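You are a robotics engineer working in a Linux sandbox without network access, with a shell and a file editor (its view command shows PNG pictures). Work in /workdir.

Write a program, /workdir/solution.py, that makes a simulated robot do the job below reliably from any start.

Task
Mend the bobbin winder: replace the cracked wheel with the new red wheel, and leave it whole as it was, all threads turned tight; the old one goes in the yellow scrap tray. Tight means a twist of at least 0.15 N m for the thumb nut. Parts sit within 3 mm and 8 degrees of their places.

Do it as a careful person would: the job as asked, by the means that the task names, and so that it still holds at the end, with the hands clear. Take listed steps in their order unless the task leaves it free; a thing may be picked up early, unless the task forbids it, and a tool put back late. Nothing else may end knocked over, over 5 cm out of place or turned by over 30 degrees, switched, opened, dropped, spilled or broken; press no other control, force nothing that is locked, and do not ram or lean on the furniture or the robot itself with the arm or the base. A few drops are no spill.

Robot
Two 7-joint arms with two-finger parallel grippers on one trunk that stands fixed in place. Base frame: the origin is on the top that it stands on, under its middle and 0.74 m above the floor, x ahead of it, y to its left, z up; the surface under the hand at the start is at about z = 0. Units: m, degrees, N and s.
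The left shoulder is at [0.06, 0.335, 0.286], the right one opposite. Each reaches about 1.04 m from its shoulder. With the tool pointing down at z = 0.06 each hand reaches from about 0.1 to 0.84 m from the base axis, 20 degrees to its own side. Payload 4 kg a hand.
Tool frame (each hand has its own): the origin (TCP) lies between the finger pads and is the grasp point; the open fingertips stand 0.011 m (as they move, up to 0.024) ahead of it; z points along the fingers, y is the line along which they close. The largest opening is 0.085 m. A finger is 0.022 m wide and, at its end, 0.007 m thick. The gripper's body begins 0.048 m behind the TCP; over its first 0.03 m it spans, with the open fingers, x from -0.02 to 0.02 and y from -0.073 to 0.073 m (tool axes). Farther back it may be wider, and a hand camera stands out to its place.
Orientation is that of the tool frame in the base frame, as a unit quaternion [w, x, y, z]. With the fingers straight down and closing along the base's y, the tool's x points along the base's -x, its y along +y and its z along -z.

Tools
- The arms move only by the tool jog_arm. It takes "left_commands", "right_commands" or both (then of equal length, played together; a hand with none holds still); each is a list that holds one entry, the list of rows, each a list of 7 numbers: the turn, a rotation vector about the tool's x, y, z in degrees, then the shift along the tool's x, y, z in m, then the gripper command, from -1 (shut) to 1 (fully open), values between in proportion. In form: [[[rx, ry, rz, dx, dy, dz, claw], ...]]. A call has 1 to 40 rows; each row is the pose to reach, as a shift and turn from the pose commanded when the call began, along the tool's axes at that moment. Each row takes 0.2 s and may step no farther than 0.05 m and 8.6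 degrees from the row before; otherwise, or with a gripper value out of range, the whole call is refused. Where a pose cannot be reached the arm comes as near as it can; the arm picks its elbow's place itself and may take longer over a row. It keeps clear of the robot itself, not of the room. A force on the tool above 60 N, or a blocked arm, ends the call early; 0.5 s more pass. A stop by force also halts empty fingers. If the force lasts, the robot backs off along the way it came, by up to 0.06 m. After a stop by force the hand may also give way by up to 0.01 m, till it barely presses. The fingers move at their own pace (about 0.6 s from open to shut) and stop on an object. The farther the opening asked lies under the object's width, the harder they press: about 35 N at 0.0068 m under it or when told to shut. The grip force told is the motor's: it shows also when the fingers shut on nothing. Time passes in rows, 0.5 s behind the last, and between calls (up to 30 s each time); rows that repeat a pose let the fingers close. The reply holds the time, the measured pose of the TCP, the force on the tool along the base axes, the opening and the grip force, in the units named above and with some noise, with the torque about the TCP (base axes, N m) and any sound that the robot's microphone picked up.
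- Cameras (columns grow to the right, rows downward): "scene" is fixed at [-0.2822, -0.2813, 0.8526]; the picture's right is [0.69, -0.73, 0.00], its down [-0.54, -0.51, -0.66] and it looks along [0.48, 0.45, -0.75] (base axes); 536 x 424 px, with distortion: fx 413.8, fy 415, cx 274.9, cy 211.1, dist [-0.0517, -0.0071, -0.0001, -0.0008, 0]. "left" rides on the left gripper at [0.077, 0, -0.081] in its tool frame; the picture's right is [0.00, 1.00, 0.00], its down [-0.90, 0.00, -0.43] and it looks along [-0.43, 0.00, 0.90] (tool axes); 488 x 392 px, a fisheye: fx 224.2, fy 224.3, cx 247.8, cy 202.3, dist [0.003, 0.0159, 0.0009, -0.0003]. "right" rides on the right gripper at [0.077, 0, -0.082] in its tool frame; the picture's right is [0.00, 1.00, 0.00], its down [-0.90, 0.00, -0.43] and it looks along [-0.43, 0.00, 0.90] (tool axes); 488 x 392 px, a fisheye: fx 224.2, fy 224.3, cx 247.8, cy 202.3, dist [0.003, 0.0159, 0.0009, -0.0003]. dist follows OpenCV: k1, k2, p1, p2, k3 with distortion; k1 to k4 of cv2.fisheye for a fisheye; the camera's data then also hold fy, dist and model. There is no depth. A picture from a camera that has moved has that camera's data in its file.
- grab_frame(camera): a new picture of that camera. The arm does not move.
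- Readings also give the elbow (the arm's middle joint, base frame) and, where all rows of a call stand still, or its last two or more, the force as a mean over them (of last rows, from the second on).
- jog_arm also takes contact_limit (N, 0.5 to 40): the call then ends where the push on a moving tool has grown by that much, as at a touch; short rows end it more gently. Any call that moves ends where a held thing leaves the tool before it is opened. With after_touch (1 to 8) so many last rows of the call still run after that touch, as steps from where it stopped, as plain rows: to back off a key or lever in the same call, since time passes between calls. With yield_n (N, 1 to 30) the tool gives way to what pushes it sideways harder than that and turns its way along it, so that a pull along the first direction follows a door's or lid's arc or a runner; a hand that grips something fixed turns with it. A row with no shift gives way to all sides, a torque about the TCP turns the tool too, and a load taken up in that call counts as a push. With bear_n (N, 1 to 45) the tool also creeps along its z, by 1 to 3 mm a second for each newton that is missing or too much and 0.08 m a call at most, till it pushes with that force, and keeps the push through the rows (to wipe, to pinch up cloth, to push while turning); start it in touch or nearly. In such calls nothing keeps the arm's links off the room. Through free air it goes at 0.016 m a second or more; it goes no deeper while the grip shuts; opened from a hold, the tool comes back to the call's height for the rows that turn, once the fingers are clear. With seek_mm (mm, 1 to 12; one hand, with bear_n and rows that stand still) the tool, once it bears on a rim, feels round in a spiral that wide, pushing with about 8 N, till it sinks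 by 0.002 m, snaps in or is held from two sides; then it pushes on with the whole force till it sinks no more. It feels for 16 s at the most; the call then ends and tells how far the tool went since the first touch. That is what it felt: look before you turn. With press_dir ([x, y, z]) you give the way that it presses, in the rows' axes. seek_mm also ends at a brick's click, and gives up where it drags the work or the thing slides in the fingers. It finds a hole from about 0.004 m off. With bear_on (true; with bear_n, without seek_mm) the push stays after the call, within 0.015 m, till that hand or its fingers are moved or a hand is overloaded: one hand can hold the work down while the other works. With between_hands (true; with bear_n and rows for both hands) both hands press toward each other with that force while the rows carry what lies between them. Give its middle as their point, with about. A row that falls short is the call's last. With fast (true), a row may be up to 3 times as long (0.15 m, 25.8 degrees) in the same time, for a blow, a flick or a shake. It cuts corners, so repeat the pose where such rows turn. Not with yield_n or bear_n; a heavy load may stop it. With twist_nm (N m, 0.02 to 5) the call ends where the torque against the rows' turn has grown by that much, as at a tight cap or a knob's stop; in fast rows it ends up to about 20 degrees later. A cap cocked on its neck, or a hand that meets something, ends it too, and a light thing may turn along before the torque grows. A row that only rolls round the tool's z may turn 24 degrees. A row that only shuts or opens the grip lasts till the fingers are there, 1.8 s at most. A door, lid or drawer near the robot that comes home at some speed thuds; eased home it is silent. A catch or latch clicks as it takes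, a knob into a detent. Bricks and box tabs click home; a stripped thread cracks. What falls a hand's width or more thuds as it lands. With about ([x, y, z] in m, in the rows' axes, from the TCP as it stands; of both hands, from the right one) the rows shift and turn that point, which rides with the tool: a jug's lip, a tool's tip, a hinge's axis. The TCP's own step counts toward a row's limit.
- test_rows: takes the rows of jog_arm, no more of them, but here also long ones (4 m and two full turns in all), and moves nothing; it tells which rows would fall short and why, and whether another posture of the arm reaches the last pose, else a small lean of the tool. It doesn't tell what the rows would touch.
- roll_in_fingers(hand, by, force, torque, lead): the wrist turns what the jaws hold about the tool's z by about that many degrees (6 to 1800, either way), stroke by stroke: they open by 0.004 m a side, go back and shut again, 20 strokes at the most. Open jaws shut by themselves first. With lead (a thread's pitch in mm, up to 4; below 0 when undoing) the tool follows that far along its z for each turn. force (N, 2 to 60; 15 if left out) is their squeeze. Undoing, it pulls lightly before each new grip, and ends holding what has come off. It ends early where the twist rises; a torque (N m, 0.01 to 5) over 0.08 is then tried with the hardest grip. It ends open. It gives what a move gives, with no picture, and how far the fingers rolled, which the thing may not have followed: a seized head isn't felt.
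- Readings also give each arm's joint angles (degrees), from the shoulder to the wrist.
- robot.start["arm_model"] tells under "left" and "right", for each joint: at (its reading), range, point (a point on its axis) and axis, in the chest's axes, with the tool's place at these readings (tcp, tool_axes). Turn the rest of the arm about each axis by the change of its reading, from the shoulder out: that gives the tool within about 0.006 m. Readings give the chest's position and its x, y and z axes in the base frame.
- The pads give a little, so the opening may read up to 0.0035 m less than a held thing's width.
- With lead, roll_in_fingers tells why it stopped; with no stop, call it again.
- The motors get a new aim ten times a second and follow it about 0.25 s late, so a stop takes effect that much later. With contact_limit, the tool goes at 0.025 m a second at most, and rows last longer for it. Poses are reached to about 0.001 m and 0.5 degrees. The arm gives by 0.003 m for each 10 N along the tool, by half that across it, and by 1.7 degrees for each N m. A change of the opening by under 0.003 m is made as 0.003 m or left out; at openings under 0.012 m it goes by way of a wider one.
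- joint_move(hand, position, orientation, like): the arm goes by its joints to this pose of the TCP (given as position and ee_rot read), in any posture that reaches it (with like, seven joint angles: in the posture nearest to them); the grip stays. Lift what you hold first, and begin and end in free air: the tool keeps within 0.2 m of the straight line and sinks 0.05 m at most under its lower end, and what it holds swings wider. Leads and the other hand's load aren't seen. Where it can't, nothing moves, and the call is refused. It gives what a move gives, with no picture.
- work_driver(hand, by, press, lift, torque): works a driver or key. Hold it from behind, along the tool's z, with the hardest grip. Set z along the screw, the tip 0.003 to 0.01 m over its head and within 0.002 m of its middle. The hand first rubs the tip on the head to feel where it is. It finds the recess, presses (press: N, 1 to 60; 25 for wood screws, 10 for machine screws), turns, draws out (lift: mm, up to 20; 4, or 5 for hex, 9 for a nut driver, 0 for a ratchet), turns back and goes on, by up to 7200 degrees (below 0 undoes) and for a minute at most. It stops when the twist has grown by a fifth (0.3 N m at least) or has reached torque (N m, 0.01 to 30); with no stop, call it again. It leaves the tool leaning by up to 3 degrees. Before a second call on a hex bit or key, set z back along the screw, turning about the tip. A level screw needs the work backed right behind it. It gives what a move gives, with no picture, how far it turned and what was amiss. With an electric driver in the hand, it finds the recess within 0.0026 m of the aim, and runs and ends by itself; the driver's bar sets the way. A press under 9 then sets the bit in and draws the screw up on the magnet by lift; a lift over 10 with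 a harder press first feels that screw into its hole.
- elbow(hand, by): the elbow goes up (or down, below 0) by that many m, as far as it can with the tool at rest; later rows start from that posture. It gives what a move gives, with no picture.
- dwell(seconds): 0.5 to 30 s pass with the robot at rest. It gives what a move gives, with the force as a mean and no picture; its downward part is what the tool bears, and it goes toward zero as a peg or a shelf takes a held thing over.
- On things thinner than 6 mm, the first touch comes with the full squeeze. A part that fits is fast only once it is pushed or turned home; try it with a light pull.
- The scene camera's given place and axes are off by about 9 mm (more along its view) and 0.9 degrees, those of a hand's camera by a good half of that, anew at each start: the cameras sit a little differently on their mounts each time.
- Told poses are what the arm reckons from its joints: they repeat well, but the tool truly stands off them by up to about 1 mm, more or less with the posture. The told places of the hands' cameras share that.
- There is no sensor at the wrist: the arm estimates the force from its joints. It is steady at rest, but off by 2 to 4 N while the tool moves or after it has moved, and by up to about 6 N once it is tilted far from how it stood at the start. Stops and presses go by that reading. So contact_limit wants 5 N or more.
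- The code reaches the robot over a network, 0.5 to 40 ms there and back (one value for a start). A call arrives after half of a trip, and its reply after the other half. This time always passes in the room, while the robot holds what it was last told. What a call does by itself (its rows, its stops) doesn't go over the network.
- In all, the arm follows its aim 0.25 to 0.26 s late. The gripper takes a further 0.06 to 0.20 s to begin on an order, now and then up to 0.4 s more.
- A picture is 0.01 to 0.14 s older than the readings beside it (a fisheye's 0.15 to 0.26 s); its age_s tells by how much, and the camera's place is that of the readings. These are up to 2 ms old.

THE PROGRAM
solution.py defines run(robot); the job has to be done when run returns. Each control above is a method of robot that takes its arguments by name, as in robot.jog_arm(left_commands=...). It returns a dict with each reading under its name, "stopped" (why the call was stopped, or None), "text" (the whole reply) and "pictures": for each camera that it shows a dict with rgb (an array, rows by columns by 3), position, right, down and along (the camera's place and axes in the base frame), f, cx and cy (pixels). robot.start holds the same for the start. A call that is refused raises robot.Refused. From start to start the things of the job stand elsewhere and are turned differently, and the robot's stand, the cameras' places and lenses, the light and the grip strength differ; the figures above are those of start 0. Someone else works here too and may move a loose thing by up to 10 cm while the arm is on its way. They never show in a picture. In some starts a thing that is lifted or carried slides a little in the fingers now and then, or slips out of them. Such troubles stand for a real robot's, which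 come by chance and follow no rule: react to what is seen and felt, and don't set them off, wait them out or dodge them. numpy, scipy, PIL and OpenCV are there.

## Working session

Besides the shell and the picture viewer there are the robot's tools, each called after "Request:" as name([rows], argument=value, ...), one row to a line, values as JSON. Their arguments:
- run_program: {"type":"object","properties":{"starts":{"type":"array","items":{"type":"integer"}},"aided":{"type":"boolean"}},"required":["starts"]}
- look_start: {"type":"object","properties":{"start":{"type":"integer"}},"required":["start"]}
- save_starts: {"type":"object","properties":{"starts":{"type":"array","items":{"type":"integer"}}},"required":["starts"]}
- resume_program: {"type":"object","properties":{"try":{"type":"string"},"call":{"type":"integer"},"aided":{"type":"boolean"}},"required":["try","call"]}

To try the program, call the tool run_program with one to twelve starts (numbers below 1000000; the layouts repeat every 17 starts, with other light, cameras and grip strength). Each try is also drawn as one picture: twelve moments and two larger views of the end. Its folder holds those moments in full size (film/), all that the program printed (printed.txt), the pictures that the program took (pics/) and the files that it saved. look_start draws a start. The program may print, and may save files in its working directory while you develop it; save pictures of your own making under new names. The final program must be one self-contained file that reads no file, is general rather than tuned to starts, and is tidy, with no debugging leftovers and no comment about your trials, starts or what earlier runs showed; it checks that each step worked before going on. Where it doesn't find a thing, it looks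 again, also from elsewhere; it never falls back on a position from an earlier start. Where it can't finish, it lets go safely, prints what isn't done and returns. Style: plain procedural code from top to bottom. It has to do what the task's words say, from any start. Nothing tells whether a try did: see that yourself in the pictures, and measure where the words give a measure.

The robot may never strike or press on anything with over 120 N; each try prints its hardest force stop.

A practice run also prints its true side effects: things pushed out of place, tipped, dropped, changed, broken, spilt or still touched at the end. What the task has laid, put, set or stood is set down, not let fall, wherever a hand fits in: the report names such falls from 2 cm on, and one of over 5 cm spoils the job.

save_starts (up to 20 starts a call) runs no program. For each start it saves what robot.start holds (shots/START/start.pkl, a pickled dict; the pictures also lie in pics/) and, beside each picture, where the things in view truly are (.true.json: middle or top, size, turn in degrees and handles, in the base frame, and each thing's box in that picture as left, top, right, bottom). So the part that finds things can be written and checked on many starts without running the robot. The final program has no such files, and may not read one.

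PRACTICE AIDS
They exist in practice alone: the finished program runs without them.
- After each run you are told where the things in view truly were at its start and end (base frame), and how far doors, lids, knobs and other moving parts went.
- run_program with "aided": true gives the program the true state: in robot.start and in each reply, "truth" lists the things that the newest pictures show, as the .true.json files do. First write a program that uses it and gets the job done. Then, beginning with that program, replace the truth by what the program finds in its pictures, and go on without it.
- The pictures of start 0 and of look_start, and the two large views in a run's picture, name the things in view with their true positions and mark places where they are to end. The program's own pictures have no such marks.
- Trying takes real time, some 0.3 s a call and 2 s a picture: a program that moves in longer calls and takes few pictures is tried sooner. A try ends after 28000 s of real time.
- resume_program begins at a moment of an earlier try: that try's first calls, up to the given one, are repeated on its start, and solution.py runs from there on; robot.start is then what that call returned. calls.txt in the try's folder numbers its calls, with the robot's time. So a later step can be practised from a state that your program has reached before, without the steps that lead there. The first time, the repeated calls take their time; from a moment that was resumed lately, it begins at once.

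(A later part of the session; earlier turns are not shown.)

```bash
cd /workdir && ls && cat build.sh && wc -l src/*.py && diff -r src_v6 src | head -300
```

```text
body.py
build.sh
cam.py
col.py
dev.py
ev.py
fa.sh
fake.py
final_v5.py
lay.py
lg.sh
lib0.py
mont.py
pics
rep.py
runs
shots
show.sh
shw.sh
solution.py
src
src_v1
src_v2
src_v3
src_v4
src_v5
src_v6
start0
stress.sh
t1.py
t10.py
t11.py
t12.py
t13.py
t14.py
t15.py
t16.py
t17.py
t18.py
t19.py
t2.py
t20.py
t21.py
t22.py
t23.py
t24.py
t25.py
t26.py
t27.py
t28.py
t29.py
t3.py
t30.py
t4.py
t5.py
t6.py
t7.py
t8.py
t9.py
t9b.py
t9c.py
v
#!/bin/bash
cd /workdir/src; cat s1_head.py s2_vision.py s3_motion.py s4_job.py > ../solution.py
[ "$1" = final ] || cat dbg.py >> ../solution.py
[ "$1" = harness ] && cat harness.py >> ../solution.py
cd ..; python3 -c "compile(open('solution.py').read(),'s','exec')" && wc -l solution.py
    90 src/dbg.py
    57 src/harness.py
    34 src/resume220.py
    15 src/resume220b.py
    20 src/resume220c.py
    16 src/s1_head.py
   240 src/s2_vision.py
   438 src/s3_motion.py
   802 src/s4_job.py
  1712 total
diff -r src_v6/s3_motion.py src/s3_motion.py
51c51
< WIDE_OPEN = 0.085
---
> WIDE_OPEN, EMPTY = 0.085, 0.005
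176,177c176,178
<     walls, and with its wrist clear of the other shoulder."""
<     wrist = wrists(arm, poses)
---
>     walls, and with its wrist clear of the other shoulder. The hand has to stay bent down from the
>     forearm, as the elbow swings far out where the wrist is straight."""
>     wrist, tool = wrists(arm, poses), tool_axes(poses)[..., 2]
182c183,184
<     wrist_bend = np.sum((wrist - elbow) * tool_axes(poses)[..., 2], axis=-1) / FOREARM
---
>     forearm, sideways = (wrist - elbow) / FOREARM, heading(bearing(wrist) + 90)
>     bent_down = np.sum(np.cross(forearm, tool)[..., :2] * sideways, -1) - 0.4 * abs(np.sum(tool[..., :2] * sideways, -1))
186c188,189
<             & (wrist_room > 0.121) & (wrist_bend > np.cos(np.radians(112))) & (abs(wrist_turn(arm, poses)) < 160))
---
>             & (wrist_room > 0.121) & (bent_down > 0.08) & (np.sum(forearm * tool, -1) > np.cos(np.radians(112)))
>             & (abs(wrist_turn(arm, poses)) < 160))
280c283
<     if arm.load and arm.width < PARTS[arm.load.name].width - 0.006:
---
>     if arm.load and arm.width < (EMPTY if arm.load.askew else PARTS[arm.load.name].width - 0.006):
421,422c424,429
<     if not travel(job, arm, arm.home):
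<         raise Setback(f"there is no clear way back for the {arm.name} hand")
---
>     """Where there is no way home, the hand first backs out along its earlier ways."""
>     retreat = arm.trail[-6:]
>     while not travel(job, arm, arm.home):
>         if not retreat:
>             raise Setback(f"there is no clear way back for the {arm.name} hand")
>         travel(job, arm, retreat.pop(), arm.opening)
diff -r src_v6/s4_job.py src/s4_job.py
182c182
<     if best[1] < -0.1:
---
>     if best[1] < -0.15:
265c265,266
<     """Go over the best grip on a part. Gives its pose, or None."""
---
>     """Go over the best grip on a part. Gives its pose, or None. Where no proper grip fits a small
>     part that has gone astray, any grip will do to get it into the open."""
272c273,275
<     yaws = place[3] - (0 if tilt else job.turns[name]) + np.arange(0, 360, facets)
---
>     turns = ALL_YAWS if name in job.lost and not thing.length else ALL_YAWS[ALL_YAWS % facets == 0]
>     turn, _, share = grid(turns, ALL_PITCHES if tilt else pitches, shares).T
>     yaws = place[3] - (0 if tilt else job.turns[name]) + turns
274c277
<     costs = 2 * np.resize(abs(shares), len(poses))
---
>     costs = 2 * abs(share) + 6 * (turn % facets > 0)
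280c283
<         costs += abs(wrap(poses[:, 3] - yaws[0])) / 30
---
>         costs += abs(wrap(turn)) / 30
283a287,290
> def held_square(arm, name):
>     return abs(arm.width - PARTS[name].width) < 0.004
> 
> 
303c310
<     if arm.opening or not -0.004 < arm.width - PARTS[name].width < (0.009 if job.tilts.get(name) else 0.004):
---
>     if arm.opening or not (arm.width > EMPTY if name in job.lost else held_square(arm, name)):
344c351
<     askew = name in job.lost and (heaped or tilt > 0)
---
>     askew = name in job.lost and (heaped or tilt > 0 or not held_square(arm, name))
496c503
<     if abs(arm.width - PARTS[name].width) > 0.004:
---
>     if not held_square(arm, name):
```

```bash
cd /workdir && cat src/s1_head.py src/s2_vision.py
```

```text
"""Mend the bobbin winder: strip it, swap the cracked wheel for the red one, and rebuild it.

Lengths are in metres and angles in degrees, in the base frame. The place of a thing is
(x, y, z of its underside, yaw). The pose of a hand is (x, y, z of the TCP, yaw, pitch): yaw is
the heading of the tool's x axis, and with pitch 0 the fingers point straight down.
"""
from types import SimpleNamespace

import cv2
import numpy as np
from scipy.optimize import least_squares
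from scipy.sparse.csgraph import dijkstra
from scipy.spatial.distance import cdist
from scipy.spatial.transform import Rotation


# ---------------------------------------------------------------- plane geometry

def wrap(angle):
    return (angle + 180) % 360 - 180


def heading(angle):
    return np.stack([np.cos(np.radians(angle)), np.sin(np.radians(angle))], -1)


def bearing(vector):
    return np.degrees(np.arctan2(vector[..., 1], vector[..., 0]))


def apart(a, b):
    return float(np.hypot(a[0] - b[0], a[1] - b[1]))


def placed(places, points):
    """Points given in a thing's own frame, in the base frame, for one place or a list of them."""
    x, y, z, yaw = np.moveaxis(np.asarray(places)[..., None, :4], -1, 0)
    c, s = np.cos(np.radians(yaw)), np.sin(np.radians(yaw))
    u, v, w = np.asarray(points, x.dtype).T
    return np.stack([x + c * u - s * v, y + s * u + c * v, z + w], -1)


def grid(*ticks):
    return np.stack(np.meshgrid(*ticks, indexing="ij"), -1).reshape(-1, len(ticks))


def batches(rows, size=2000):
    return np.array_split(rows, len(rows) // size + 1)


# ---------------------------------------------------------------- what the things look like

WOOD, RED, TEAL, YELLOW, PALE, GREY, DARK = range(7)


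def circle(radius, z, count=16, at=(0, 0)):
    """Rows of point, outward normal and the widest probe that still fits the outline."""
    normals = heading(np.arange(count) * 360 / count)
    return np.array([[*(at + radius * n), z, *n, 0, 0.7 * radius] for n in normals])


def oblong(half_x, half_y, z, count_x, count_y):
    span = 0.5 * min(half_x, half_y)
    along = lambda half, count: (np.arange(count) + 0.5) * 2 * half / count - half
    return np.array(
        [[x, s * half_y, z, 0, s, 0, span] for x in along(half_x, count_x) for s in (-1, 1)]
        + [[s * half_x, y, z, s, 0, 0, span] for y in along(half_y, count_y) for s in (-1, 1)])


def template(edges, colours, feet=()):
    """Edges and feet are (outline, weight), at the top and at the bottom of a wall; they show where
    the wall or the face beside it is turned to the camera. Colours are (outline, colour, weight)."""
    outlines = [(rows, weight, 1) for rows, weight in edges] + [(rows, weight, -1) for rows, weight in feet]
    rows = np.vstack([rows for rows, _, _ in outlines])
    return SimpleNamespace(
        points=rows[:, :3], walls=rows[:, 3:6], across=rows[:, 3:6], spans=rows[:, 6],
        faces=np.vstack([np.tile([0, 0, up], (len(r), 1)) for r, _, up in outlines]),
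        weights=np.concatenate([np.full(len(r), weight / len(r)) for r, weight, _ in outlines]),
        colours=colours, radius=np.hypot(rows[:, 0], rows[:, 1]).max())


def disc(radius, height, bore, chamfer=0.0, colours=(), rings=()):
    edges = [(circle(radius - chamfer, height, 24), 2), (circle(bore, height, 12), 1), *rings]
    return template(edges, colours, feet=[(circle(radius, 0, 24), 1)])


def with_colours(shape, colours, seen):
    return SimpleNamespace(**{**vars(shape), "colours": [*shape.colours, *colours], "seen": seen})


def tipped(radius, height, colour, tilt, edges=(), feet=()):
    """A disc, maybe with further outlines, tipped about the y axis through its middle onto z = 0."""
    shape = template([(circle(radius, height / 2, 20), 1), *edges], [], [(circle(radius, -height / 2, 20), 1), *feet])
    turn = Rotation.from_euler("y", tilt, degrees=True).apply
    middle = np.array([0, 0, -turn(shape.points)[:, 2].min()])
    colours = [(turn(circle(0.6 * radius, 0, 8)[:, :3]) + middle, colour, 0.3),
               (circle(1.3 * radius + 0.008, 0), WOOD, 0.2)]
    return SimpleNamespace(**{
        **vars(shape), "tilt": tilt, "seen": 0.8, "points": turn(shape.points) + middle, "colours": colours,
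        "walls": turn(shape.walls), "faces": turn(shape.faces), "across": turn(shape.walls + shape.faces) / 2 ** 0.5})


def leaning(rows, foot):
    """Rows drawn on a flat sheet, stood up at 60 degrees on its edge y = -foot."""
    tilt = Rotation.from_euler("x", 60, degrees=True)
    points = tilt.apply(rows[:, :3] + [0, foot, 0])
    return np.column_stack([points, tilt.apply(rows[:, 3:6]), rows[:, 6]])


HANDLE_AT = (0, -0.0145)
COVER_HOLES = [(-0.09, 0.0038), (-0.029, 0.006), (0.016, 0.0125), (0.043, 0.0045), (0.09, 0.0038)]

BOBBIN = disc(0.0102, 0.011, 0.003)
NUT = disc(0.0132, 0.0145, 0.0024, 0.001)
OLD_WHEEL = disc(0.017, 0.012, 0.003, 0, [(circle(0.014, 0.012), DARK, 0.2)], [(circle(0.011, 0.012), 2)])
NEW_WHEEL = disc(0.017, 0.012, 0.003, 0, [(circle(0.014, 0.012), RED, 0.6)], [(circle(0.011, 0.012), 2)])
CRANK = template(
    [(circle(0.022, 0.0095, 32), 3), (circle(0.0047, 0.031, 12, HANDLE_AT), 0.7)],
    [(circle(0.015, 0.01), DARK, 0.3), (circle(0.003, 0.031, 6, HANDLE_AT), YELLOW, 0.15)],
    feet=[(circle(0.022, 0, 32), 3)])
COLLAR = template([(circle(0.008, 0.0145), 1)], [])
BOBBIN_TIPPED = [tipped(0.0102, 0.011, RED, 90)]
NUT_TIPPED = [tipped(0.013, 0.0105, GREY, 90, feet=[(circle(0.008, -0.0092), 1)])]
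OLD_WHEEL_TIPPED = [tipped(0.017, 0.012, DARK, 90)]
NEW_WHEEL_TIPPED = [tipped(0.017, 0.012, RED, 90)]
CRANK_TIPPED = [tipped(0.022, 0.01, DARK, tilt, edges=[(circle(0.0047, 0.026, 8, (x, 0)), 0.3)])
                for tilt, x in ((95, 0.0145), (144, -0.0145))]
COVER = template(
    [(oblong(0.104, 0.022, 0.009, 24, 4), 3)]
    + [(circle(radius, 0.009, 12, (u, 0)), 0.7) for u, radius in COVER_HOLES],
    [(oblong(0.099, 0.017, 0.009, 12, 0), PALE, 0.3)])
WINDER = template(
    [(oblong(0.110, 0.035, 0.012, 8, 0), 1), (oblong(0.104, 0.022, 0.043, 8, 0), 1),
     (circle(0.022, 0.053, 12, (-0.029, 0)), 1.5), (circle(0.0125, 0.043, 8, (0.016, 0)), 0.5)],
    [(oblong(0.105, 0.029, 0.012, 8, 0), TEAL, 0.5), (oblong(0.105, 0.029, 0.012, 8, 0), WOOD, -0.4),
     (oblong(0.1, 0.015, 0.043, 8, 0), PALE, 0.4), (oblong(0.15, 0.065, 0, 6, 2), WOOD, 0.5),
     (circle(0.011, 0.056, 6, (-0.029, 0)), DARK, 0.2)])
TRAY = template(
    [(oblong(0.055, 0.045, 0.025, 6, 5), 1)],
    [(oblong(0.048, 0.038, 0.02, 4, 3), YELLOW, 0.7), (oblong(0.068, 0.058, 0.02, 4, 3), YELLOW, -0.7)])
LEAFLET = template(
    [(leaning(oblong(0.21, 0.148, 0, 10, 7), 0.148), 1)],
    [(leaning(oblong(0.195, 0.133, 0, 8, 6), 0.148), PALE, 0.7),
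     (leaning(oblong(0.23, 0.168, 0, 8, 6), 0.148), PALE, -0.7)])


# ---------------------------------------------------------------- finding things in pictures

def ramp(value, low, high):
    return np.clip((value - low) / (high - low), 0, 1)


def project(view, points):
    """Fisheye pixel columns and rows of base-frame points."""
    rays = (points - view.position).astype(np.float32) @ view.axes.astype(np.float32)
    x, y, z = np.moveaxis(rays, -1, 0)
    side = np.sqrt(x * x + y * y) + np.float32(1e-9)
    angle = np.arctan2(side, z)
    scale = angle * np.polyval(view.lens, angle * angle) / side
    return view.cx + view.fx * scale * x, view.cy + view.fy * scale * y


def sample(view, image, points, outside=0.0):
    columns, rows = project(view, points)
    return cv2.remap(image, columns, rows, cv2.INTER_LINEAR, borderValue=(outside,) * 4)


def remounted(position, axes, mount):
    """A camera's place and axes, corrected by a shift and a turn in its own frame."""
    return position + axes @ mount[:3], axes @ Rotation.from_rotvec(mount[3:]).as_matrix()


def make_view(picture, mount):
    """A hand camera's picture with its pose and maps of the colours, told apart from the wood's."""
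    told = (np.array(picture["position"]),
            np.column_stack([picture["right"], picture["down"], picture["along"]]))
    view = SimpleNamespace(
        told=told, lens=np.float32([*picture["dist"][::-1], 1]), fx=float(picture["f"]),
        fy=float(picture["fy"]), cx=float(picture["cx"]), cy=float(picture["cy"]))
    view.position, view.axes = remounted(*told, mount)
    rgb = cv2.GaussianBlur(np.float32(picture["rgb"]), (0, 0), 0.7)
    view.shades = np.log(rgb + 25)
    red, green, blue = np.moveaxis(np.log(rgb + 12), -1, 0)
    tints = np.dstack([red - green, green - blue, green])
    ticks = np.linspace(-0.2, 0.2, 25)
    below = sample(view, tints, (grid(ticks, ticks, [0]) + [*view.position[:2], 0])[None])[0]
    woody = np.all((below > [0.08, 0.28, 4.1]) & (below < [0.6, 1.1, 5.6]), axis=1)
    wood = np.median(below[woody], axis=0) if woody.sum() > 20 else [0.25, 0.45, 4.8]
    redder, yellower, lighter = np.moveaxis(tints - np.float32(wood), -1, 0)
    view.colours = {
        WOOD: ramp(abs(redder), 0.18, 0.1) * ramp(abs(yellower - 0.04), 0.26, 0.17)
        * ramp(lighter, -1.3, -1.0),
        RED: ramp(redder, 0.15, 0.35),
        TEAL: ramp(redder, -0.22, -0.35),
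        YELLOW: ramp(yellower, 0.12, 0.3),
        PALE: ramp(yellower, -0.1, -0.2) * ramp(lighter, -0.6, -0.3),
        GREY: ramp(yellower, -0.1, -0.22) * ramp(lighter, -1.1, -0.8),
        DARK: ramp(lighter, -0.4, -0.9)}
    return view


def rate(view, shape, places, slack):
    """How well the picture shows the thing at each of the places, give or take the slack."""
    pixel = np.linalg.norm(view.position - places[:, :3].mean(axis=0)) / view.fx
    probes = shape.across * np.minimum(max(0.6 * slack, pixel), shape.spans)[:, None]
    inner, outer = placed(places, shape.points - probes), placed(places, shape.points + probes)
    step = sample(view, view.shades, inner, np.nan) - sample(view, view.shades, outer, np.nan)
    contrast = np.nan_to_num(np.sqrt(np.einsum("ijk,ijk->ij", step, step)))
    (c, s), (x, y, z) = heading(places[:, 3]).T, (view.position - places[:, :3]).T
    camera = np.column_stack([c * x + s * y, c * y - s * x, z])
    facing = lambda normals: camera @ normals.T > np.sum(shape.points * normals, axis=1)
    weights = shape.weights * (facing(shape.walls) | facing(shape.faces))
    score = (weights * contrast / (contrast + 0.3)).sum(axis=1) / weights.sum(axis=1)
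    for rows, colour, weight in shape.colours:
        score += weight * sample(view, view.colours[colour], placed(places, rows[:, :3])).mean(axis=1)
    return score


def rate_all(views, shape, places, slack):
    """The mean over the two pictures that show the thing best."""
    scores = [[rate(view, shape, batch, slack) for view in views] for batch in batches(np.float32(places))]
    return np.sort(np.hstack(scores), axis=0)[-2:].mean(axis=0)


def locate(views, shape, guess, reach, step, allowed=lambda places: np.full(len(places), True)):
    """The best allowed place within reach (x, y, z, yaw) of the guess, and its score.

    The best few places of a grid, `step` apart, each climb uphill in ever finer steps.
    """
    guess, reach = np.array(guess, float), np.array(reach, float)
    steps = np.array([step, step, step, np.degrees(step / shape.radius)]) * (reach > 0)
    counts = [int(np.ceil(r / s)) if s else 0 for r, s in zip(reach, steps)]
    places = guess + grid(*[np.linspace(-r, r, 2 * n + 1) for r, n in zip(reach, counts)])
    places = np.vstack([batch[allowed(batch)] for batch in batches(places)])
    if not len(places):
        return guess, 0.0
    places = places[np.argsort(-rate_all(views, shape, places, step))[:3000]]
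    best = []
    while len(places) and len(best) < 24:
        best.append(places[0])
        places = places[np.any(abs(places - places[0]) > 1.5 * steps, axis=1)]
    best, moves = np.array(best), grid(*[(0, -1, 1) if s else (0,) for s in steps])
    for shrink in np.repeat(0.5 ** np.arange(1, 6), 2):
        nearby = best[:, None] + moves * steps * shrink
        scores = rate_all(views, shape, nearby.reshape(-1, 4), step * shrink).reshape(len(best), -1)
        scores -= np.any(abs(nearby - guess) > reach + steps, axis=-1)
        scores -= ~allowed(nearby.reshape(-1, 4)).reshape(scores.shape)
        keep = np.argsort(-scores.max(axis=1))[:max(3, len(best) * 3 // 4)]
        best = nearby[keep, scores[keep].argmax(axis=1)]
    return best[0], float(scores.max())


def best_of(sightings):
    return max(sightings, key=lambda sighting: sighting[1])
```

```bash
cd /workdir && cat src/s3_motion.py
```

```text
# ---------------------------------------------------------------- the parts

def part(shape, seen, width, height, seat=None, engages=0.0, length=0.0, grip=0, facets=15, turns=0,
         metal=False, tipped=()):
    """A part's template and the score at which it counts as seen; its width in the jaws and its
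    height; its seat (along the winder, height) and how far it slides onto its pin there; the yaw
    of its grip against the winder's, and the angle to the next grip; and how far round its yaw
    has to be looked for."""
    half = width / 2
    rim = oblong(length / 2, half, 0, 9, 2) if length else circle(half, 0, 8)
    around = oblong(length / 2 + 0.01, half + 0.012, 0, 9, 1) if length else circle(1.3 * half + 0.008, 0)
    face = lambda colour: [(circle(0.6 * half, height, 8), colour, 0.3)] if metal else []
    return SimpleNamespace(
        shape=shape, seen=seen, on_heap=with_colours(shape, face(PALE), seen + 0.1 + 0.25 * metal),
        on_table=with_colours(shape, [(around, WOOD, 0.3), *face(GREY)], seen + 0.38 + 0.2 * metal),
        lump=template([(circle(half, half), 1)], [(circle(0.4 * half, half, 8), WOOD, -0.6), (around, WOOD, 0.6)]),
        rim=rim[:, :3], width=width, height=height, seat=seat, engages=engages, length=length,
        grip=grip, facets=facets, turns=turns, tipped=tipped)


PARTS = {
    "bobbin": part(BOBBIN, 0.3, 0.020, 0.012, (0.043, 0.044), 0.013, metal=True, tipped=BOBBIN_TIPPED),
    "crank": part(CRANK, 0.6, 0.040, 0.032, (-0.029, 0.044), 0.010, grip=90, facets=60, turns=180,
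                  tipped=CRANK_TIPPED),
    "first nut": part(NUT, 0.3, 0.026, 0.015, (-0.090, 0.043), 0.009, metal=True, tipped=NUT_TIPPED),
    "second nut": part(NUT, 0.3, 0.026, 0.015, (0.090, 0.043), 0.009, metal=True, tipped=NUT_TIPPED),
    "cover": part(COVER, 0.45, 0.044, 0.009, (0.0, 0.034), 0.023, length=0.208, facets=180, turns=180),
    "cracked wheel": part(OLD_WHEEL, 0.45, 0.034, 0.012, (0.016, 0.014), 0.012, tipped=OLD_WHEEL_TIPPED),
    "red wheel": part(NEW_WHEEL, 0.6, 0.034, 0.012, (0.016, 0.014), 0.012, tipped=NEW_WHEEL_TIPPED)}
THINGS = {**PARTS, "tray": part(TRAY, 0.55, 0.09, 0.025, length=0.11, turns=90)}
NUTS = ("first nut", "second nut")
CRANK_IN_JAWS = 0.0406
TRAY_FLOOR = 0.004
THREAD_PITCH = 0.001
THREAD_LENGTH = 0.006


class Setback(Exception):
    """A step has gone wrong and may be tried again."""


class Stuck(Exception):
    """The job cannot go on."""


# ---------------------------------------------------------------- room to move

SHOULDERS = {"left": np.array([0.06, 0.333, 0.286]), "right": np.array([0.06, -0.333, 0.286])}
UPPER_ARM, FOREARM, WRIST_TO_TCP = 0.42, 0.314, 0.31
CAMERA_AT = np.array([0.077, 0, -0.081])
WIDE_OPEN, EMPTY = 0.085, 0.005
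HIGH = 0.37
BENCH_HALVES = (0.59, 0.455)
MAP_CORNER, MAP_CELL, MAP_SIZE = np.array([-0.2, -0.7]), 0.004, (225, 350)


def block(place, x, y, half_x, half_y, rounding, top):
    """An upright box with rounded corners that stands on the table."""
    return [*placed(place, [[x, y, 0]])[0, :2], place[3], half_x, half_y, rounding, place[2] + top]


def blocks_of(name, place):
    if name == "winder":
        pins = [(-0.09, 0.008, 0.034), (0.09, 0.008, 0.034), (-0.09, 0.003, 0.052), (0.09, 0.003, 0.052),
                (-0.029, 0.028, 0.026), (-0.029, 0.005, 0.054), (0.016, 0.003, 0.026),
                (0.043, 0.009, 0.026), (0.043, 0.003, 0.057)]
        return [block(place, 0, 0, 0.11, 0.037, 0, 0.012), block(place, 0, 0, 0.129, 0.009, 0, 0.006),
                *[block(place, u, 0, 0, 0, radius, top) for u, radius, top in pins]]
    if name == "tray":
        return [block(place, 0, 0, 0.055, 0.045, 0, TRAY_FLOOR),
                *[block(place, s * 0.0535, 0, 0.0015, 0.045, 0, 0.025) for s in (-1, 1)],
                *[block(place, 0, s * 0.0435, 0.055, 0.0015, 0, 0.025) for s in (-1, 1)]]
    if name == "leaflet":
        return [block(place, 0, (0.2 + front) / 2, 0.215, (0.2 - front) / 2, 0, min(0.27, 1.73 * front + 0.03))
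                for front in np.arange(0, 0.15, 0.02)]
    thing = PARTS[name]
    if thing.length:
        return [block(place, 0, 0, thing.length / 2, thing.width / 2, 0, thing.height)]
    return [block(place, 0, 0, 0, 0, thing.width / 2, thing.height)]


def walls(job):
    """The arms keep to the stretch of bench round the winder, as walls may lie beyond it."""
    winder = job.places.get("winder")
    sides = [(s * (BENCH_HALVES[0] + 1), 0) for s in (-1, 1)] + [(0, s * (BENCH_HALVES[1] + 1)) for s in (-1, 1)]
    return [block(winder, x, y, 1, 1, 0, 1) for x, y in sides if winder is not None]


def obstacles(job, skip=()):
    """The robot's own columns and all that is known. The hands keep high until the winder is found."""
    mast = [[0, 0, 0, 0, 0, 0.05, 0.1], [-0.02, -0.005, 0, 0.06, 0, 0.03, 0.9]]
    columns = [[*shoulder[:2], 0, 0, 0, 0.055, 0.7] for shoulder in SHOULDERS.values()]
    things = [row for name, place in job.places.items() if name not in skip for row in blocks_of(name, place)]
    return np.array(mast + columns + (walls(job) + things or [[0, 0, 0, 2, 2, 0, 0.29]]))


def beside(points, blocks):
    """Level distance of each point from each block; below zero inside."""
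    points, blocks = np.float32(points), np.float32(blocks)
    x, y = points[..., None, 0] - blocks[:, 0], points[..., None, 1] - blocks[:, 1]
    c, s = heading(blocks[:, 2]).T
    u, v = abs(c * x + s * y) - blocks[:, 3], abs(c * y - s * x) - blocks[:, 4]
    return outside_corner(u, v) - blocks[:, 5]


def outside_corner(u, v):
    """Signed distance from the quarter plane where u and v are below zero."""
    return np.sqrt(np.maximum(u, 0) ** 2 + np.maximum(v, 0) ** 2) + np.minimum(np.maximum(u, v), 0)


def surface_under(points, blocks, within=0.0):
    return np.max((beside(points, blocks) < within) * blocks[:, 6], axis=-1)


def bare_room(job, points):
    """How far each point is from anything that did not look like bare table at first."""
    cells = np.clip(np.round((points[..., :2] - MAP_CORNER) / MAP_CELL).astype(int), 0, np.array(MAP_SIZE) - 1)
    return job.bare[cells[..., 0], cells[..., 1]]


def tool_axes(poses):
    (cy, sy), (cp, sp) = np.moveaxis(heading(poses[..., 3]), -1, 0), np.moveaxis(heading(poses[..., 4]), -1, 0)
    x, z = np.stack([cp * cy, cp * sy, sp], -1), np.stack([sp * cy, sp * sy, -cp], -1)
    return np.stack([x, np.cross(z, x), z], -1)


def tips_ahead(opening):
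    return np.interp(opening, [0.026, 0.044, 0.06, WIDE_OPEN], [0.0242, 0.0224, 0.0195, 0.0112])


def hand_balls(arm, opening):
    """The hand and its load as balls (x, y, z, radius) in the tool frame."""
    half, tip = opening / 2, tips_ahead(opening)
    finger = [(0.007, half + 0.004, tip - 0.004, 0.004), (-0.007, half + 0.004, tip - 0.004, 0.004),
              (0, half + 0.005, tip - 0.02, 0.011), (0, half + 0.012, tip - 0.045, 0.018),
              (0, 0.046, -0.065, 0.028)]
    balls = [(x, s * y, z, radius) for x, y, z, radius in finger for s in (-1, 1)]
    balls += [(0.08, 0, -0.09, 0.028)] + [(0, 0, z, 0.047) for z in (-0.11, -0.17, -0.24, -0.31)]
    if arm.load:
        rim = placed([0.0, 0, -arm.load.droop, arm.load.turn], PARTS[arm.load.name].rim) * [1, -1, -1]
        balls += [(*point, 0) for point in rim + arm.load.offset]
    return np.array(balls)


def gaps(poses, balls, blocks):
    """How far the hand is from each block at each of the poses."""
    balls, blocks, rows = np.float32(balls), np.float32(blocks), []
    for batch in batches(np.float32(poses), 100):
        points = batch[:, None, :3] + balls[:, :3] @ tool_axes(batch).transpose(0, 2, 1)
        rows.append((outside_corner(beside(points, blocks), points[..., 2:] - blocks[:, 6]) - balls[:, 3:]).min(axis=1))
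    return np.vstack(rows)


def clearance(poses, balls, blocks):
    return gaps(poses, balls, blocks).min(axis=1)


def wrists(arm, poses):
    return poses[..., :3] - WRIST_TO_TCP * tool_axes(poses)[..., 2] - arm.shoulder


def wrist_turn(arm, poses):
    """The hand's yaw against the line from its shoulder: about the angle of the last joint."""
    return wrap(poses[..., 3] - bearing(wrists(arm, poses)))


def unwound(arm, poses):
    """The poses with yaws between which the wrist can turn without passing its stop."""
    poses = np.array(poses)
    poses[:, 3] = bearing(wrists(arm, poses)) + wrist_turn(arm, poses)
    return poses


def in_reach(job, arm, poses):
    """Whether the arm can take the poses without leaning backward, with its elbow up and off the
    walls, and with its wrist clear of the other shoulder. The hand has to stay bent down from the
    forearm, as the elbow swings far out where the wrist is straight."""
    wrist, tool = wrists(arm, poses), tool_axes(poses)[..., 2]
    span = np.linalg.norm(wrist, axis=-1)
    bend = np.arccos(np.clip((UPPER_ARM ** 2 + span ** 2 - FOREARM ** 2) / (2 * UPPER_ARM * span), -1, 1))
    rise = np.arcsin(wrist[..., 2:] / span[..., None]) + bend[..., None]
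    elbow = UPPER_ARM * np.concatenate([np.cos(rise) * heading(bearing(wrist)), np.sin(rise)], -1)
    forearm, sideways = (wrist - elbow) / FOREARM, heading(bearing(wrist) + 90)
    bent_down = np.sum(np.cross(forearm, tool)[..., :2] * sideways, -1) - 0.4 * abs(np.sum(tool[..., :2] * sideways, -1))
    elbow_room = beside(arm.shoulder + elbow, np.reshape(walls(job), (-1, 7))).min(axis=-1, initial=1)
    wrist_room = np.hypot(wrist[..., 0], wrist[..., 1] + 2 * arm.shoulder[1])
    return ((span > 0.25) & (span < 0.722) & (rise[..., 0] < np.radians(88)) & (elbow_room > 0.11)
            & (wrist_room > 0.121) & (bent_down > 0.08) & (np.sum(forearm * tool, -1) > np.cos(np.radians(112)))
            & (abs(wrist_turn(arm, poses)) < 160))


# ---------------------------------------------------------------- moving a hand

def make_arm(robot, name):
    arm = SimpleNamespace(robot=robot, name=name, shoulder=SHOULDERS[name], opening=WIDE_OPEN,
                          load=None, mount=np.zeros(6), calibrated=False, trail=[])
    take_reading(arm, robot.start, 1)
    return arm


def take_reading(arm, reply, trust):
    """Note the measured pose, and draw the reckoned commanded pose that much toward it."""
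    w, x, y, z = reply[arm.name + "_ee_rot"]
    arm.position, arm.rotation = np.array(reply[arm.name + "_position"]), Rotation.from_quat([x, y, z, w])
    arm.width, arm.elbow = reply[arm.name + "_gripper_width"], np.array(reply[arm.name + "_elbow"])
    if trust == 1:
        arm.aim = arm.position, arm.rotation
    elif trust:
        shift, turn = arm.position - arm.aim[0], (arm.rotation * arm.aim[1].inv()).as_rotvec()
        trust = 1 if np.linalg.norm(shift) > 0.0018 or np.linalg.norm(turn) > 0.02 else trust
        arm.aim = arm.aim[0] + trust * shift, Rotation.from_rotvec(trust * turn) * arm.aim[1]


def pose_of(position, rotation):
    axes = rotation.as_matrix()
    return np.array([*position, bearing(axes[:, 1]) + 90, np.degrees(np.arcsin(axes[2, 0]))])


def measured(arm):
    return pose_of(arm.position, arm.rotation)


def raised(pose, by):
    return pose + np.array([0, 0, by, 0, 0])


def at_height(pose, z):
    return np.array([pose[0], pose[1], z, pose[3], pose[4]])


def path(arm, corners, step=0.03, turn=8.0):
    """The poses of rows that run through the corners."""
    corners, poses = unwound(arm, corners), []
    for start, end in zip(corners, corners[1:]):
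        change = end - start
        count = np.ceil(max(np.linalg.norm(change[:3]) / step, np.linalg.norm(change[3:]) / turn, 1e-6))
        poses += [start + change * (i + 1) / count for i in range(int(count))]
    return np.array(poses)


def rows_for(arm, poses, opening):
    position, rotation = arm.aim
    turns = (rotation.inv() * Rotation.from_matrix(tool_axes(poses))).as_rotvec(degrees=True)
    shifts = rotation.inv().apply(poses[:, :3] - position)
    return np.column_stack([turns, shifts, np.full(len(poses), 2 * opening / WIDE_OPEN - 1)]).tolist()


def jog(arm, rows, trust, **options):
    reply = arm.robot.jog_arm(**{arm.name + "_commands": [rows]}, **options)
    position, rotation = arm.aim
    arm.aim = position + rotation.apply(rows[-1][3:6]), rotation * Rotation.from_rotvec(rows[-1][:3], degrees=True)
    cut_short = reply["stopped"] or "out of reach" in reply["text"] or "bear_n" in options
    take_reading(arm, reply, 1 if cut_short else trust)
    return reply["stopped"]


def still_rows(arm, count):
    return [[0.0] * 6 + [2 * arm.opening / WIDE_OPEN - 1]] * count


def follow(job, arm, poses, opening=None, free=True, **options):
    """Set the grip, then run through the poses. Tells why the arm stopped early, if it did."""
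    lead, stopped = 0, None
    if opening is not None and opening != arm.opening:
        arm.opening, lead = opening, 1
    while (len(poses) or lead) and not stopped:
        batch, poses = poses[:40 - lead], poses[40 - lead:]
        rows = still_rows(arm, lead) + (rows_for(arm, batch, arm.opening) if len(batch) else [])
        stopped, lead = jog(arm, rows, 0.4 if free else 0, **options), 0
        check_load(job, arm)
    return stopped


def astray(job, name, what):
    """Note that a thing may now lie anywhere near its last place, and give the setback for it."""
    job.threaded.pop(name, None)
    job.seated.discard(name)
    job.lost.add(name)
    return Setback(f"the {name} {what}")


def check_load(job, arm):
    if arm.load and arm.width < (EMPTY if arm.load.askew else PARTS[arm.load.name].width - 0.006):
        name, place = arm.load.name, load_place(arm)
        place[2] = min(place[2], surface_under(place, obstacles(job)))
        job.places[name], arm.load = place, None
        raise astray(job, name, "slipped out of the fingers")


def load_place(arm):
    return np.array([*(arm.position + arm.rotation.apply(arm.load.offset)), measured(arm)[3] + arm.load.turn])


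def grip(job, arm, opening):
    follow(job, arm, [], opening, free=False)


def move(job, arm, corners, opening=None, step=0.03):
    """Go through the corners in free air, with a short rest at each."""
    poses = path(arm, [pose_of(*arm.aim), *np.repeat(corners, 2, axis=0)], step)
    if follow(job, arm, poses, opening) or np.linalg.norm(arm.position - corners[-1][:3]) > 0.008:
        raise Setback(f"the {arm.name} hand did not get where it was sent")


def feel(job, arm, corner, end, limit, slow=0.0015):
    """Go to the corner and, slowly, on to the end, but stop at a touch. Tells if it touched."""
    poses = np.vstack([path(arm, [pose_of(*arm.aim), corner], 0.005), path(arm, [corner, end], slow)])
    return bool(follow(job, arm, poses, free=False, contact_limit=limit))


def raise_elbow(job, arm):
    """The elbow creeps sideways as the wrist turns, toward whatever stands beside the bench."""
    sideways = heading(bearing(wrists(arm, measured(arm))) + 90)
    if abs((arm.elbow - arm.shoulder)[:2] @ sideways) > 0.06:
        take_reading(arm, arm.robot.elbow(hand=arm.name, by=0.3), 0.4)
        check_load(job, arm)


def rise(job, arm, z):
    """Go straight up to a height, as far as the arm can."""
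    here = pose_of(*arm.aim)
    follow(job, arm, path(arm, [here, at_height(here, max(here[2], z))], 0.012))


# ---------------------------------------------------------------- finding the way

def scatter(job, ends, count):
    """Random poses about the way between two poses."""
    shares = np.clip(job.chance.uniform(-0.3, 1.3, (count, 4)), 0, 1)[:, [0, 0, 1, 2, 3]]
    spread = job.chance.choice([0, 0.3, 1], (count, 3))[:, [0, 0, 1, 2, 2]] * [0.11, 0.11, 0.12, 70, 0]
    strays = spread * job.chance.normal(size=(count, 5))
    strays[:, 2] = abs(strays[:, 2])
    return ends[0] + shares * (ends[1] - ends[0]) + strays


def find_route(job, arm, goal, opening, count):
    """The corners of the cheapest clear way to the goal, or None. They are chosen from so many
    random poses and from the corners of the hand's earlier ways.

    A way costs more where room is scarce and where a load is carried high or off the bare table.
    """
    balls, blocks = hand_balls(arm, opening), obstacles(job)
    ends = unwound(arm, [pose_of(*arm.aim), goal])
    least = np.minimum(0.005, gaps(ends, balls, blocks).min(axis=0) - 0.002)
    vias = unwound(arm, np.vstack([scatter(job, ends, count), *arm.trail[-count // 3:]]))
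    nodes = np.vstack([ends, vias[in_reach(job, arm, vias) & (clearance(vias, balls, blocks) > 0.005)]])
    scaled = nodes * [1, 1, 1, 0.0016, 0.005]
    lengths = cdist(scaled, scaled)
    linked = np.argsort(np.argsort(lengths, axis=1), axis=1) < 12
    linked[:2] = True
    starts, stops = np.nonzero(np.triu(linked | linked.T, 1))
    counts = (lengths[starts, stops] / 0.012).astype(int) + 1
    legs = np.repeat(np.arange(len(counts)), counts)
    shares = np.concatenate([(np.arange(n) + 0.5) / n for n in counts])
    poses = nodes[starts[legs]] + shares[:, None] * (nodes[stops] - nodes[starts])[legs]
    rooms = gaps(poses, balls, blocks)
    room = rooms.min(axis=1)
    tolls = 1 + 3 * ramp(room, 0.03, 0.012) + 30 * ramp(room, 0.012, 0.004) + 300 * ~in_reach(job, arm, poses)
    if arm.load:
        open_table = np.minimum(beside(poses, blocks).min(axis=1), bare_room(job, poses))
        tolls += poses[:, 2] / 0.04 + 6 * ramp(open_table, 0.04, 0.01)
    tolls[np.any(rooms < least, axis=1)] = np.inf
    costs = np.full(lengths.shape, np.inf)
    costs[starts, stops] = (lengths[starts, stops] + 1e-6) * np.bincount(legs, tolls) / counts + 0.08
    total, onward = dijkstra(costs, directed=False, indices=1, return_predecessors=True)
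    if total[0] > 25:
        return None
    route = [onward[0]]
    while route[-1] != 1:
        route.append(onward[route[-1]])
    return nodes[route]


def robot_agrees(arm, corners):
    poses = path(arm, [pose_of(*arm.aim), *corners], 0.2, 45)
    reply = arm.robot.test_rows(**{arm.name + "_commands": [rows_for(arm, poses, arm.opening)]})
    return "every row is in reach" in reply["text"]


def travel(job, arm, goal, opening=WIDE_OPEN, lift=0.0):
    """Go to `lift` over the goal, if there is a way there and on down. Tells whether there was."""
    for count in (150, 450):
        corners = find_route(job, arm, raised(goal, lift), arm.width if arm.load else opening, count)
        if corners is not None and robot_agrees(arm, [*corners, goal]):
            route = np.vstack([pose_of(*arm.aim), corners])
            arm.trail += list(corners[:-1])
            for corner in path(arm, route, np.inf, 25 if abs(route[:, 4]).max() > 20 else 65):
                move(job, arm, [corner], *((None, 0.022) if arm.load else (opening, 0.035)))
                raise_elbow(job, arm)
            return True
    return False


def ranked(job, arm, poses, costs, opening, lift, skip=(), least=0.0):
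    """Those of the poses that have room and are in reach, the best first. After setbacks the
    order is shuffled a little, so that another try takes another way."""
    turns = wrist_turn(arm, poses)
    costs = costs + (turns / 130) ** 2 + abs(poses[:, 4]) / 15 * (1 + 0.5 * np.sin(np.radians(turns)) ** 2)
    usable = np.flatnonzero(in_reach(job, arm, poses) & in_reach(job, arm, raised(poses, lift)))
    usable = usable[np.argsort(costs[usable])[:6000]]
    poses, costs = poses[usable], costs[usable]
    balls, blocks = hand_balls(arm, opening), obstacles(job, skip)
    room, body_room = clearance(poses, balls, blocks), clearance(poses, balls[balls[:, 3] > 0.015], blocks)
    costs += 2 * ramp(room, 0.004, -0.002) - 60 * np.minimum(room, 0.012) - 40 * np.minimum(body_room, 0.03)
    costs += 0.3 * max(0, job.setbacks - 1) * job.chance.random(len(costs))
    return poses[room >= least][np.argsort(costs[room >= least])]


def approach(job, arm, poses, costs, opening, lift, skip=(), least=0.0):
    """Go to `lift` over the best of the poses that there is a way to. Gives that pose, or None."""
    poses = ranked(job, arm, poses, costs, opening, lift, skip, least)
    for spacing in np.linspace(0.03, 0.1, 12):
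        if not len(poses):
            break
        best = poses[0]
        if travel(job, arm, best, opening, lift):
            return best
        poses = poses[(np.hypot(*(poses[:, :2] - best[:2]).T) > spacing) | (poses[:, 4] != best[4])
                      | (abs(wrap(poses[:, 3] - best[3])) > 20)]
    return None


def go_home(job, arm):
    """Where there is no way home, the hand first backs out along its earlier ways."""
    retreat = arm.trail[-6:]
    while not travel(job, arm, arm.home):
        if not retreat:
            raise Setback(f"there is no clear way back for the {arm.name} hand")
        travel(job, arm, retreat.pop(), arm.opening)


def use(job, arm):
    """Only one hand at a time is over the table."""
    if job.active is not arm:
        go_home(job, job.active)
        job.active = arm
```

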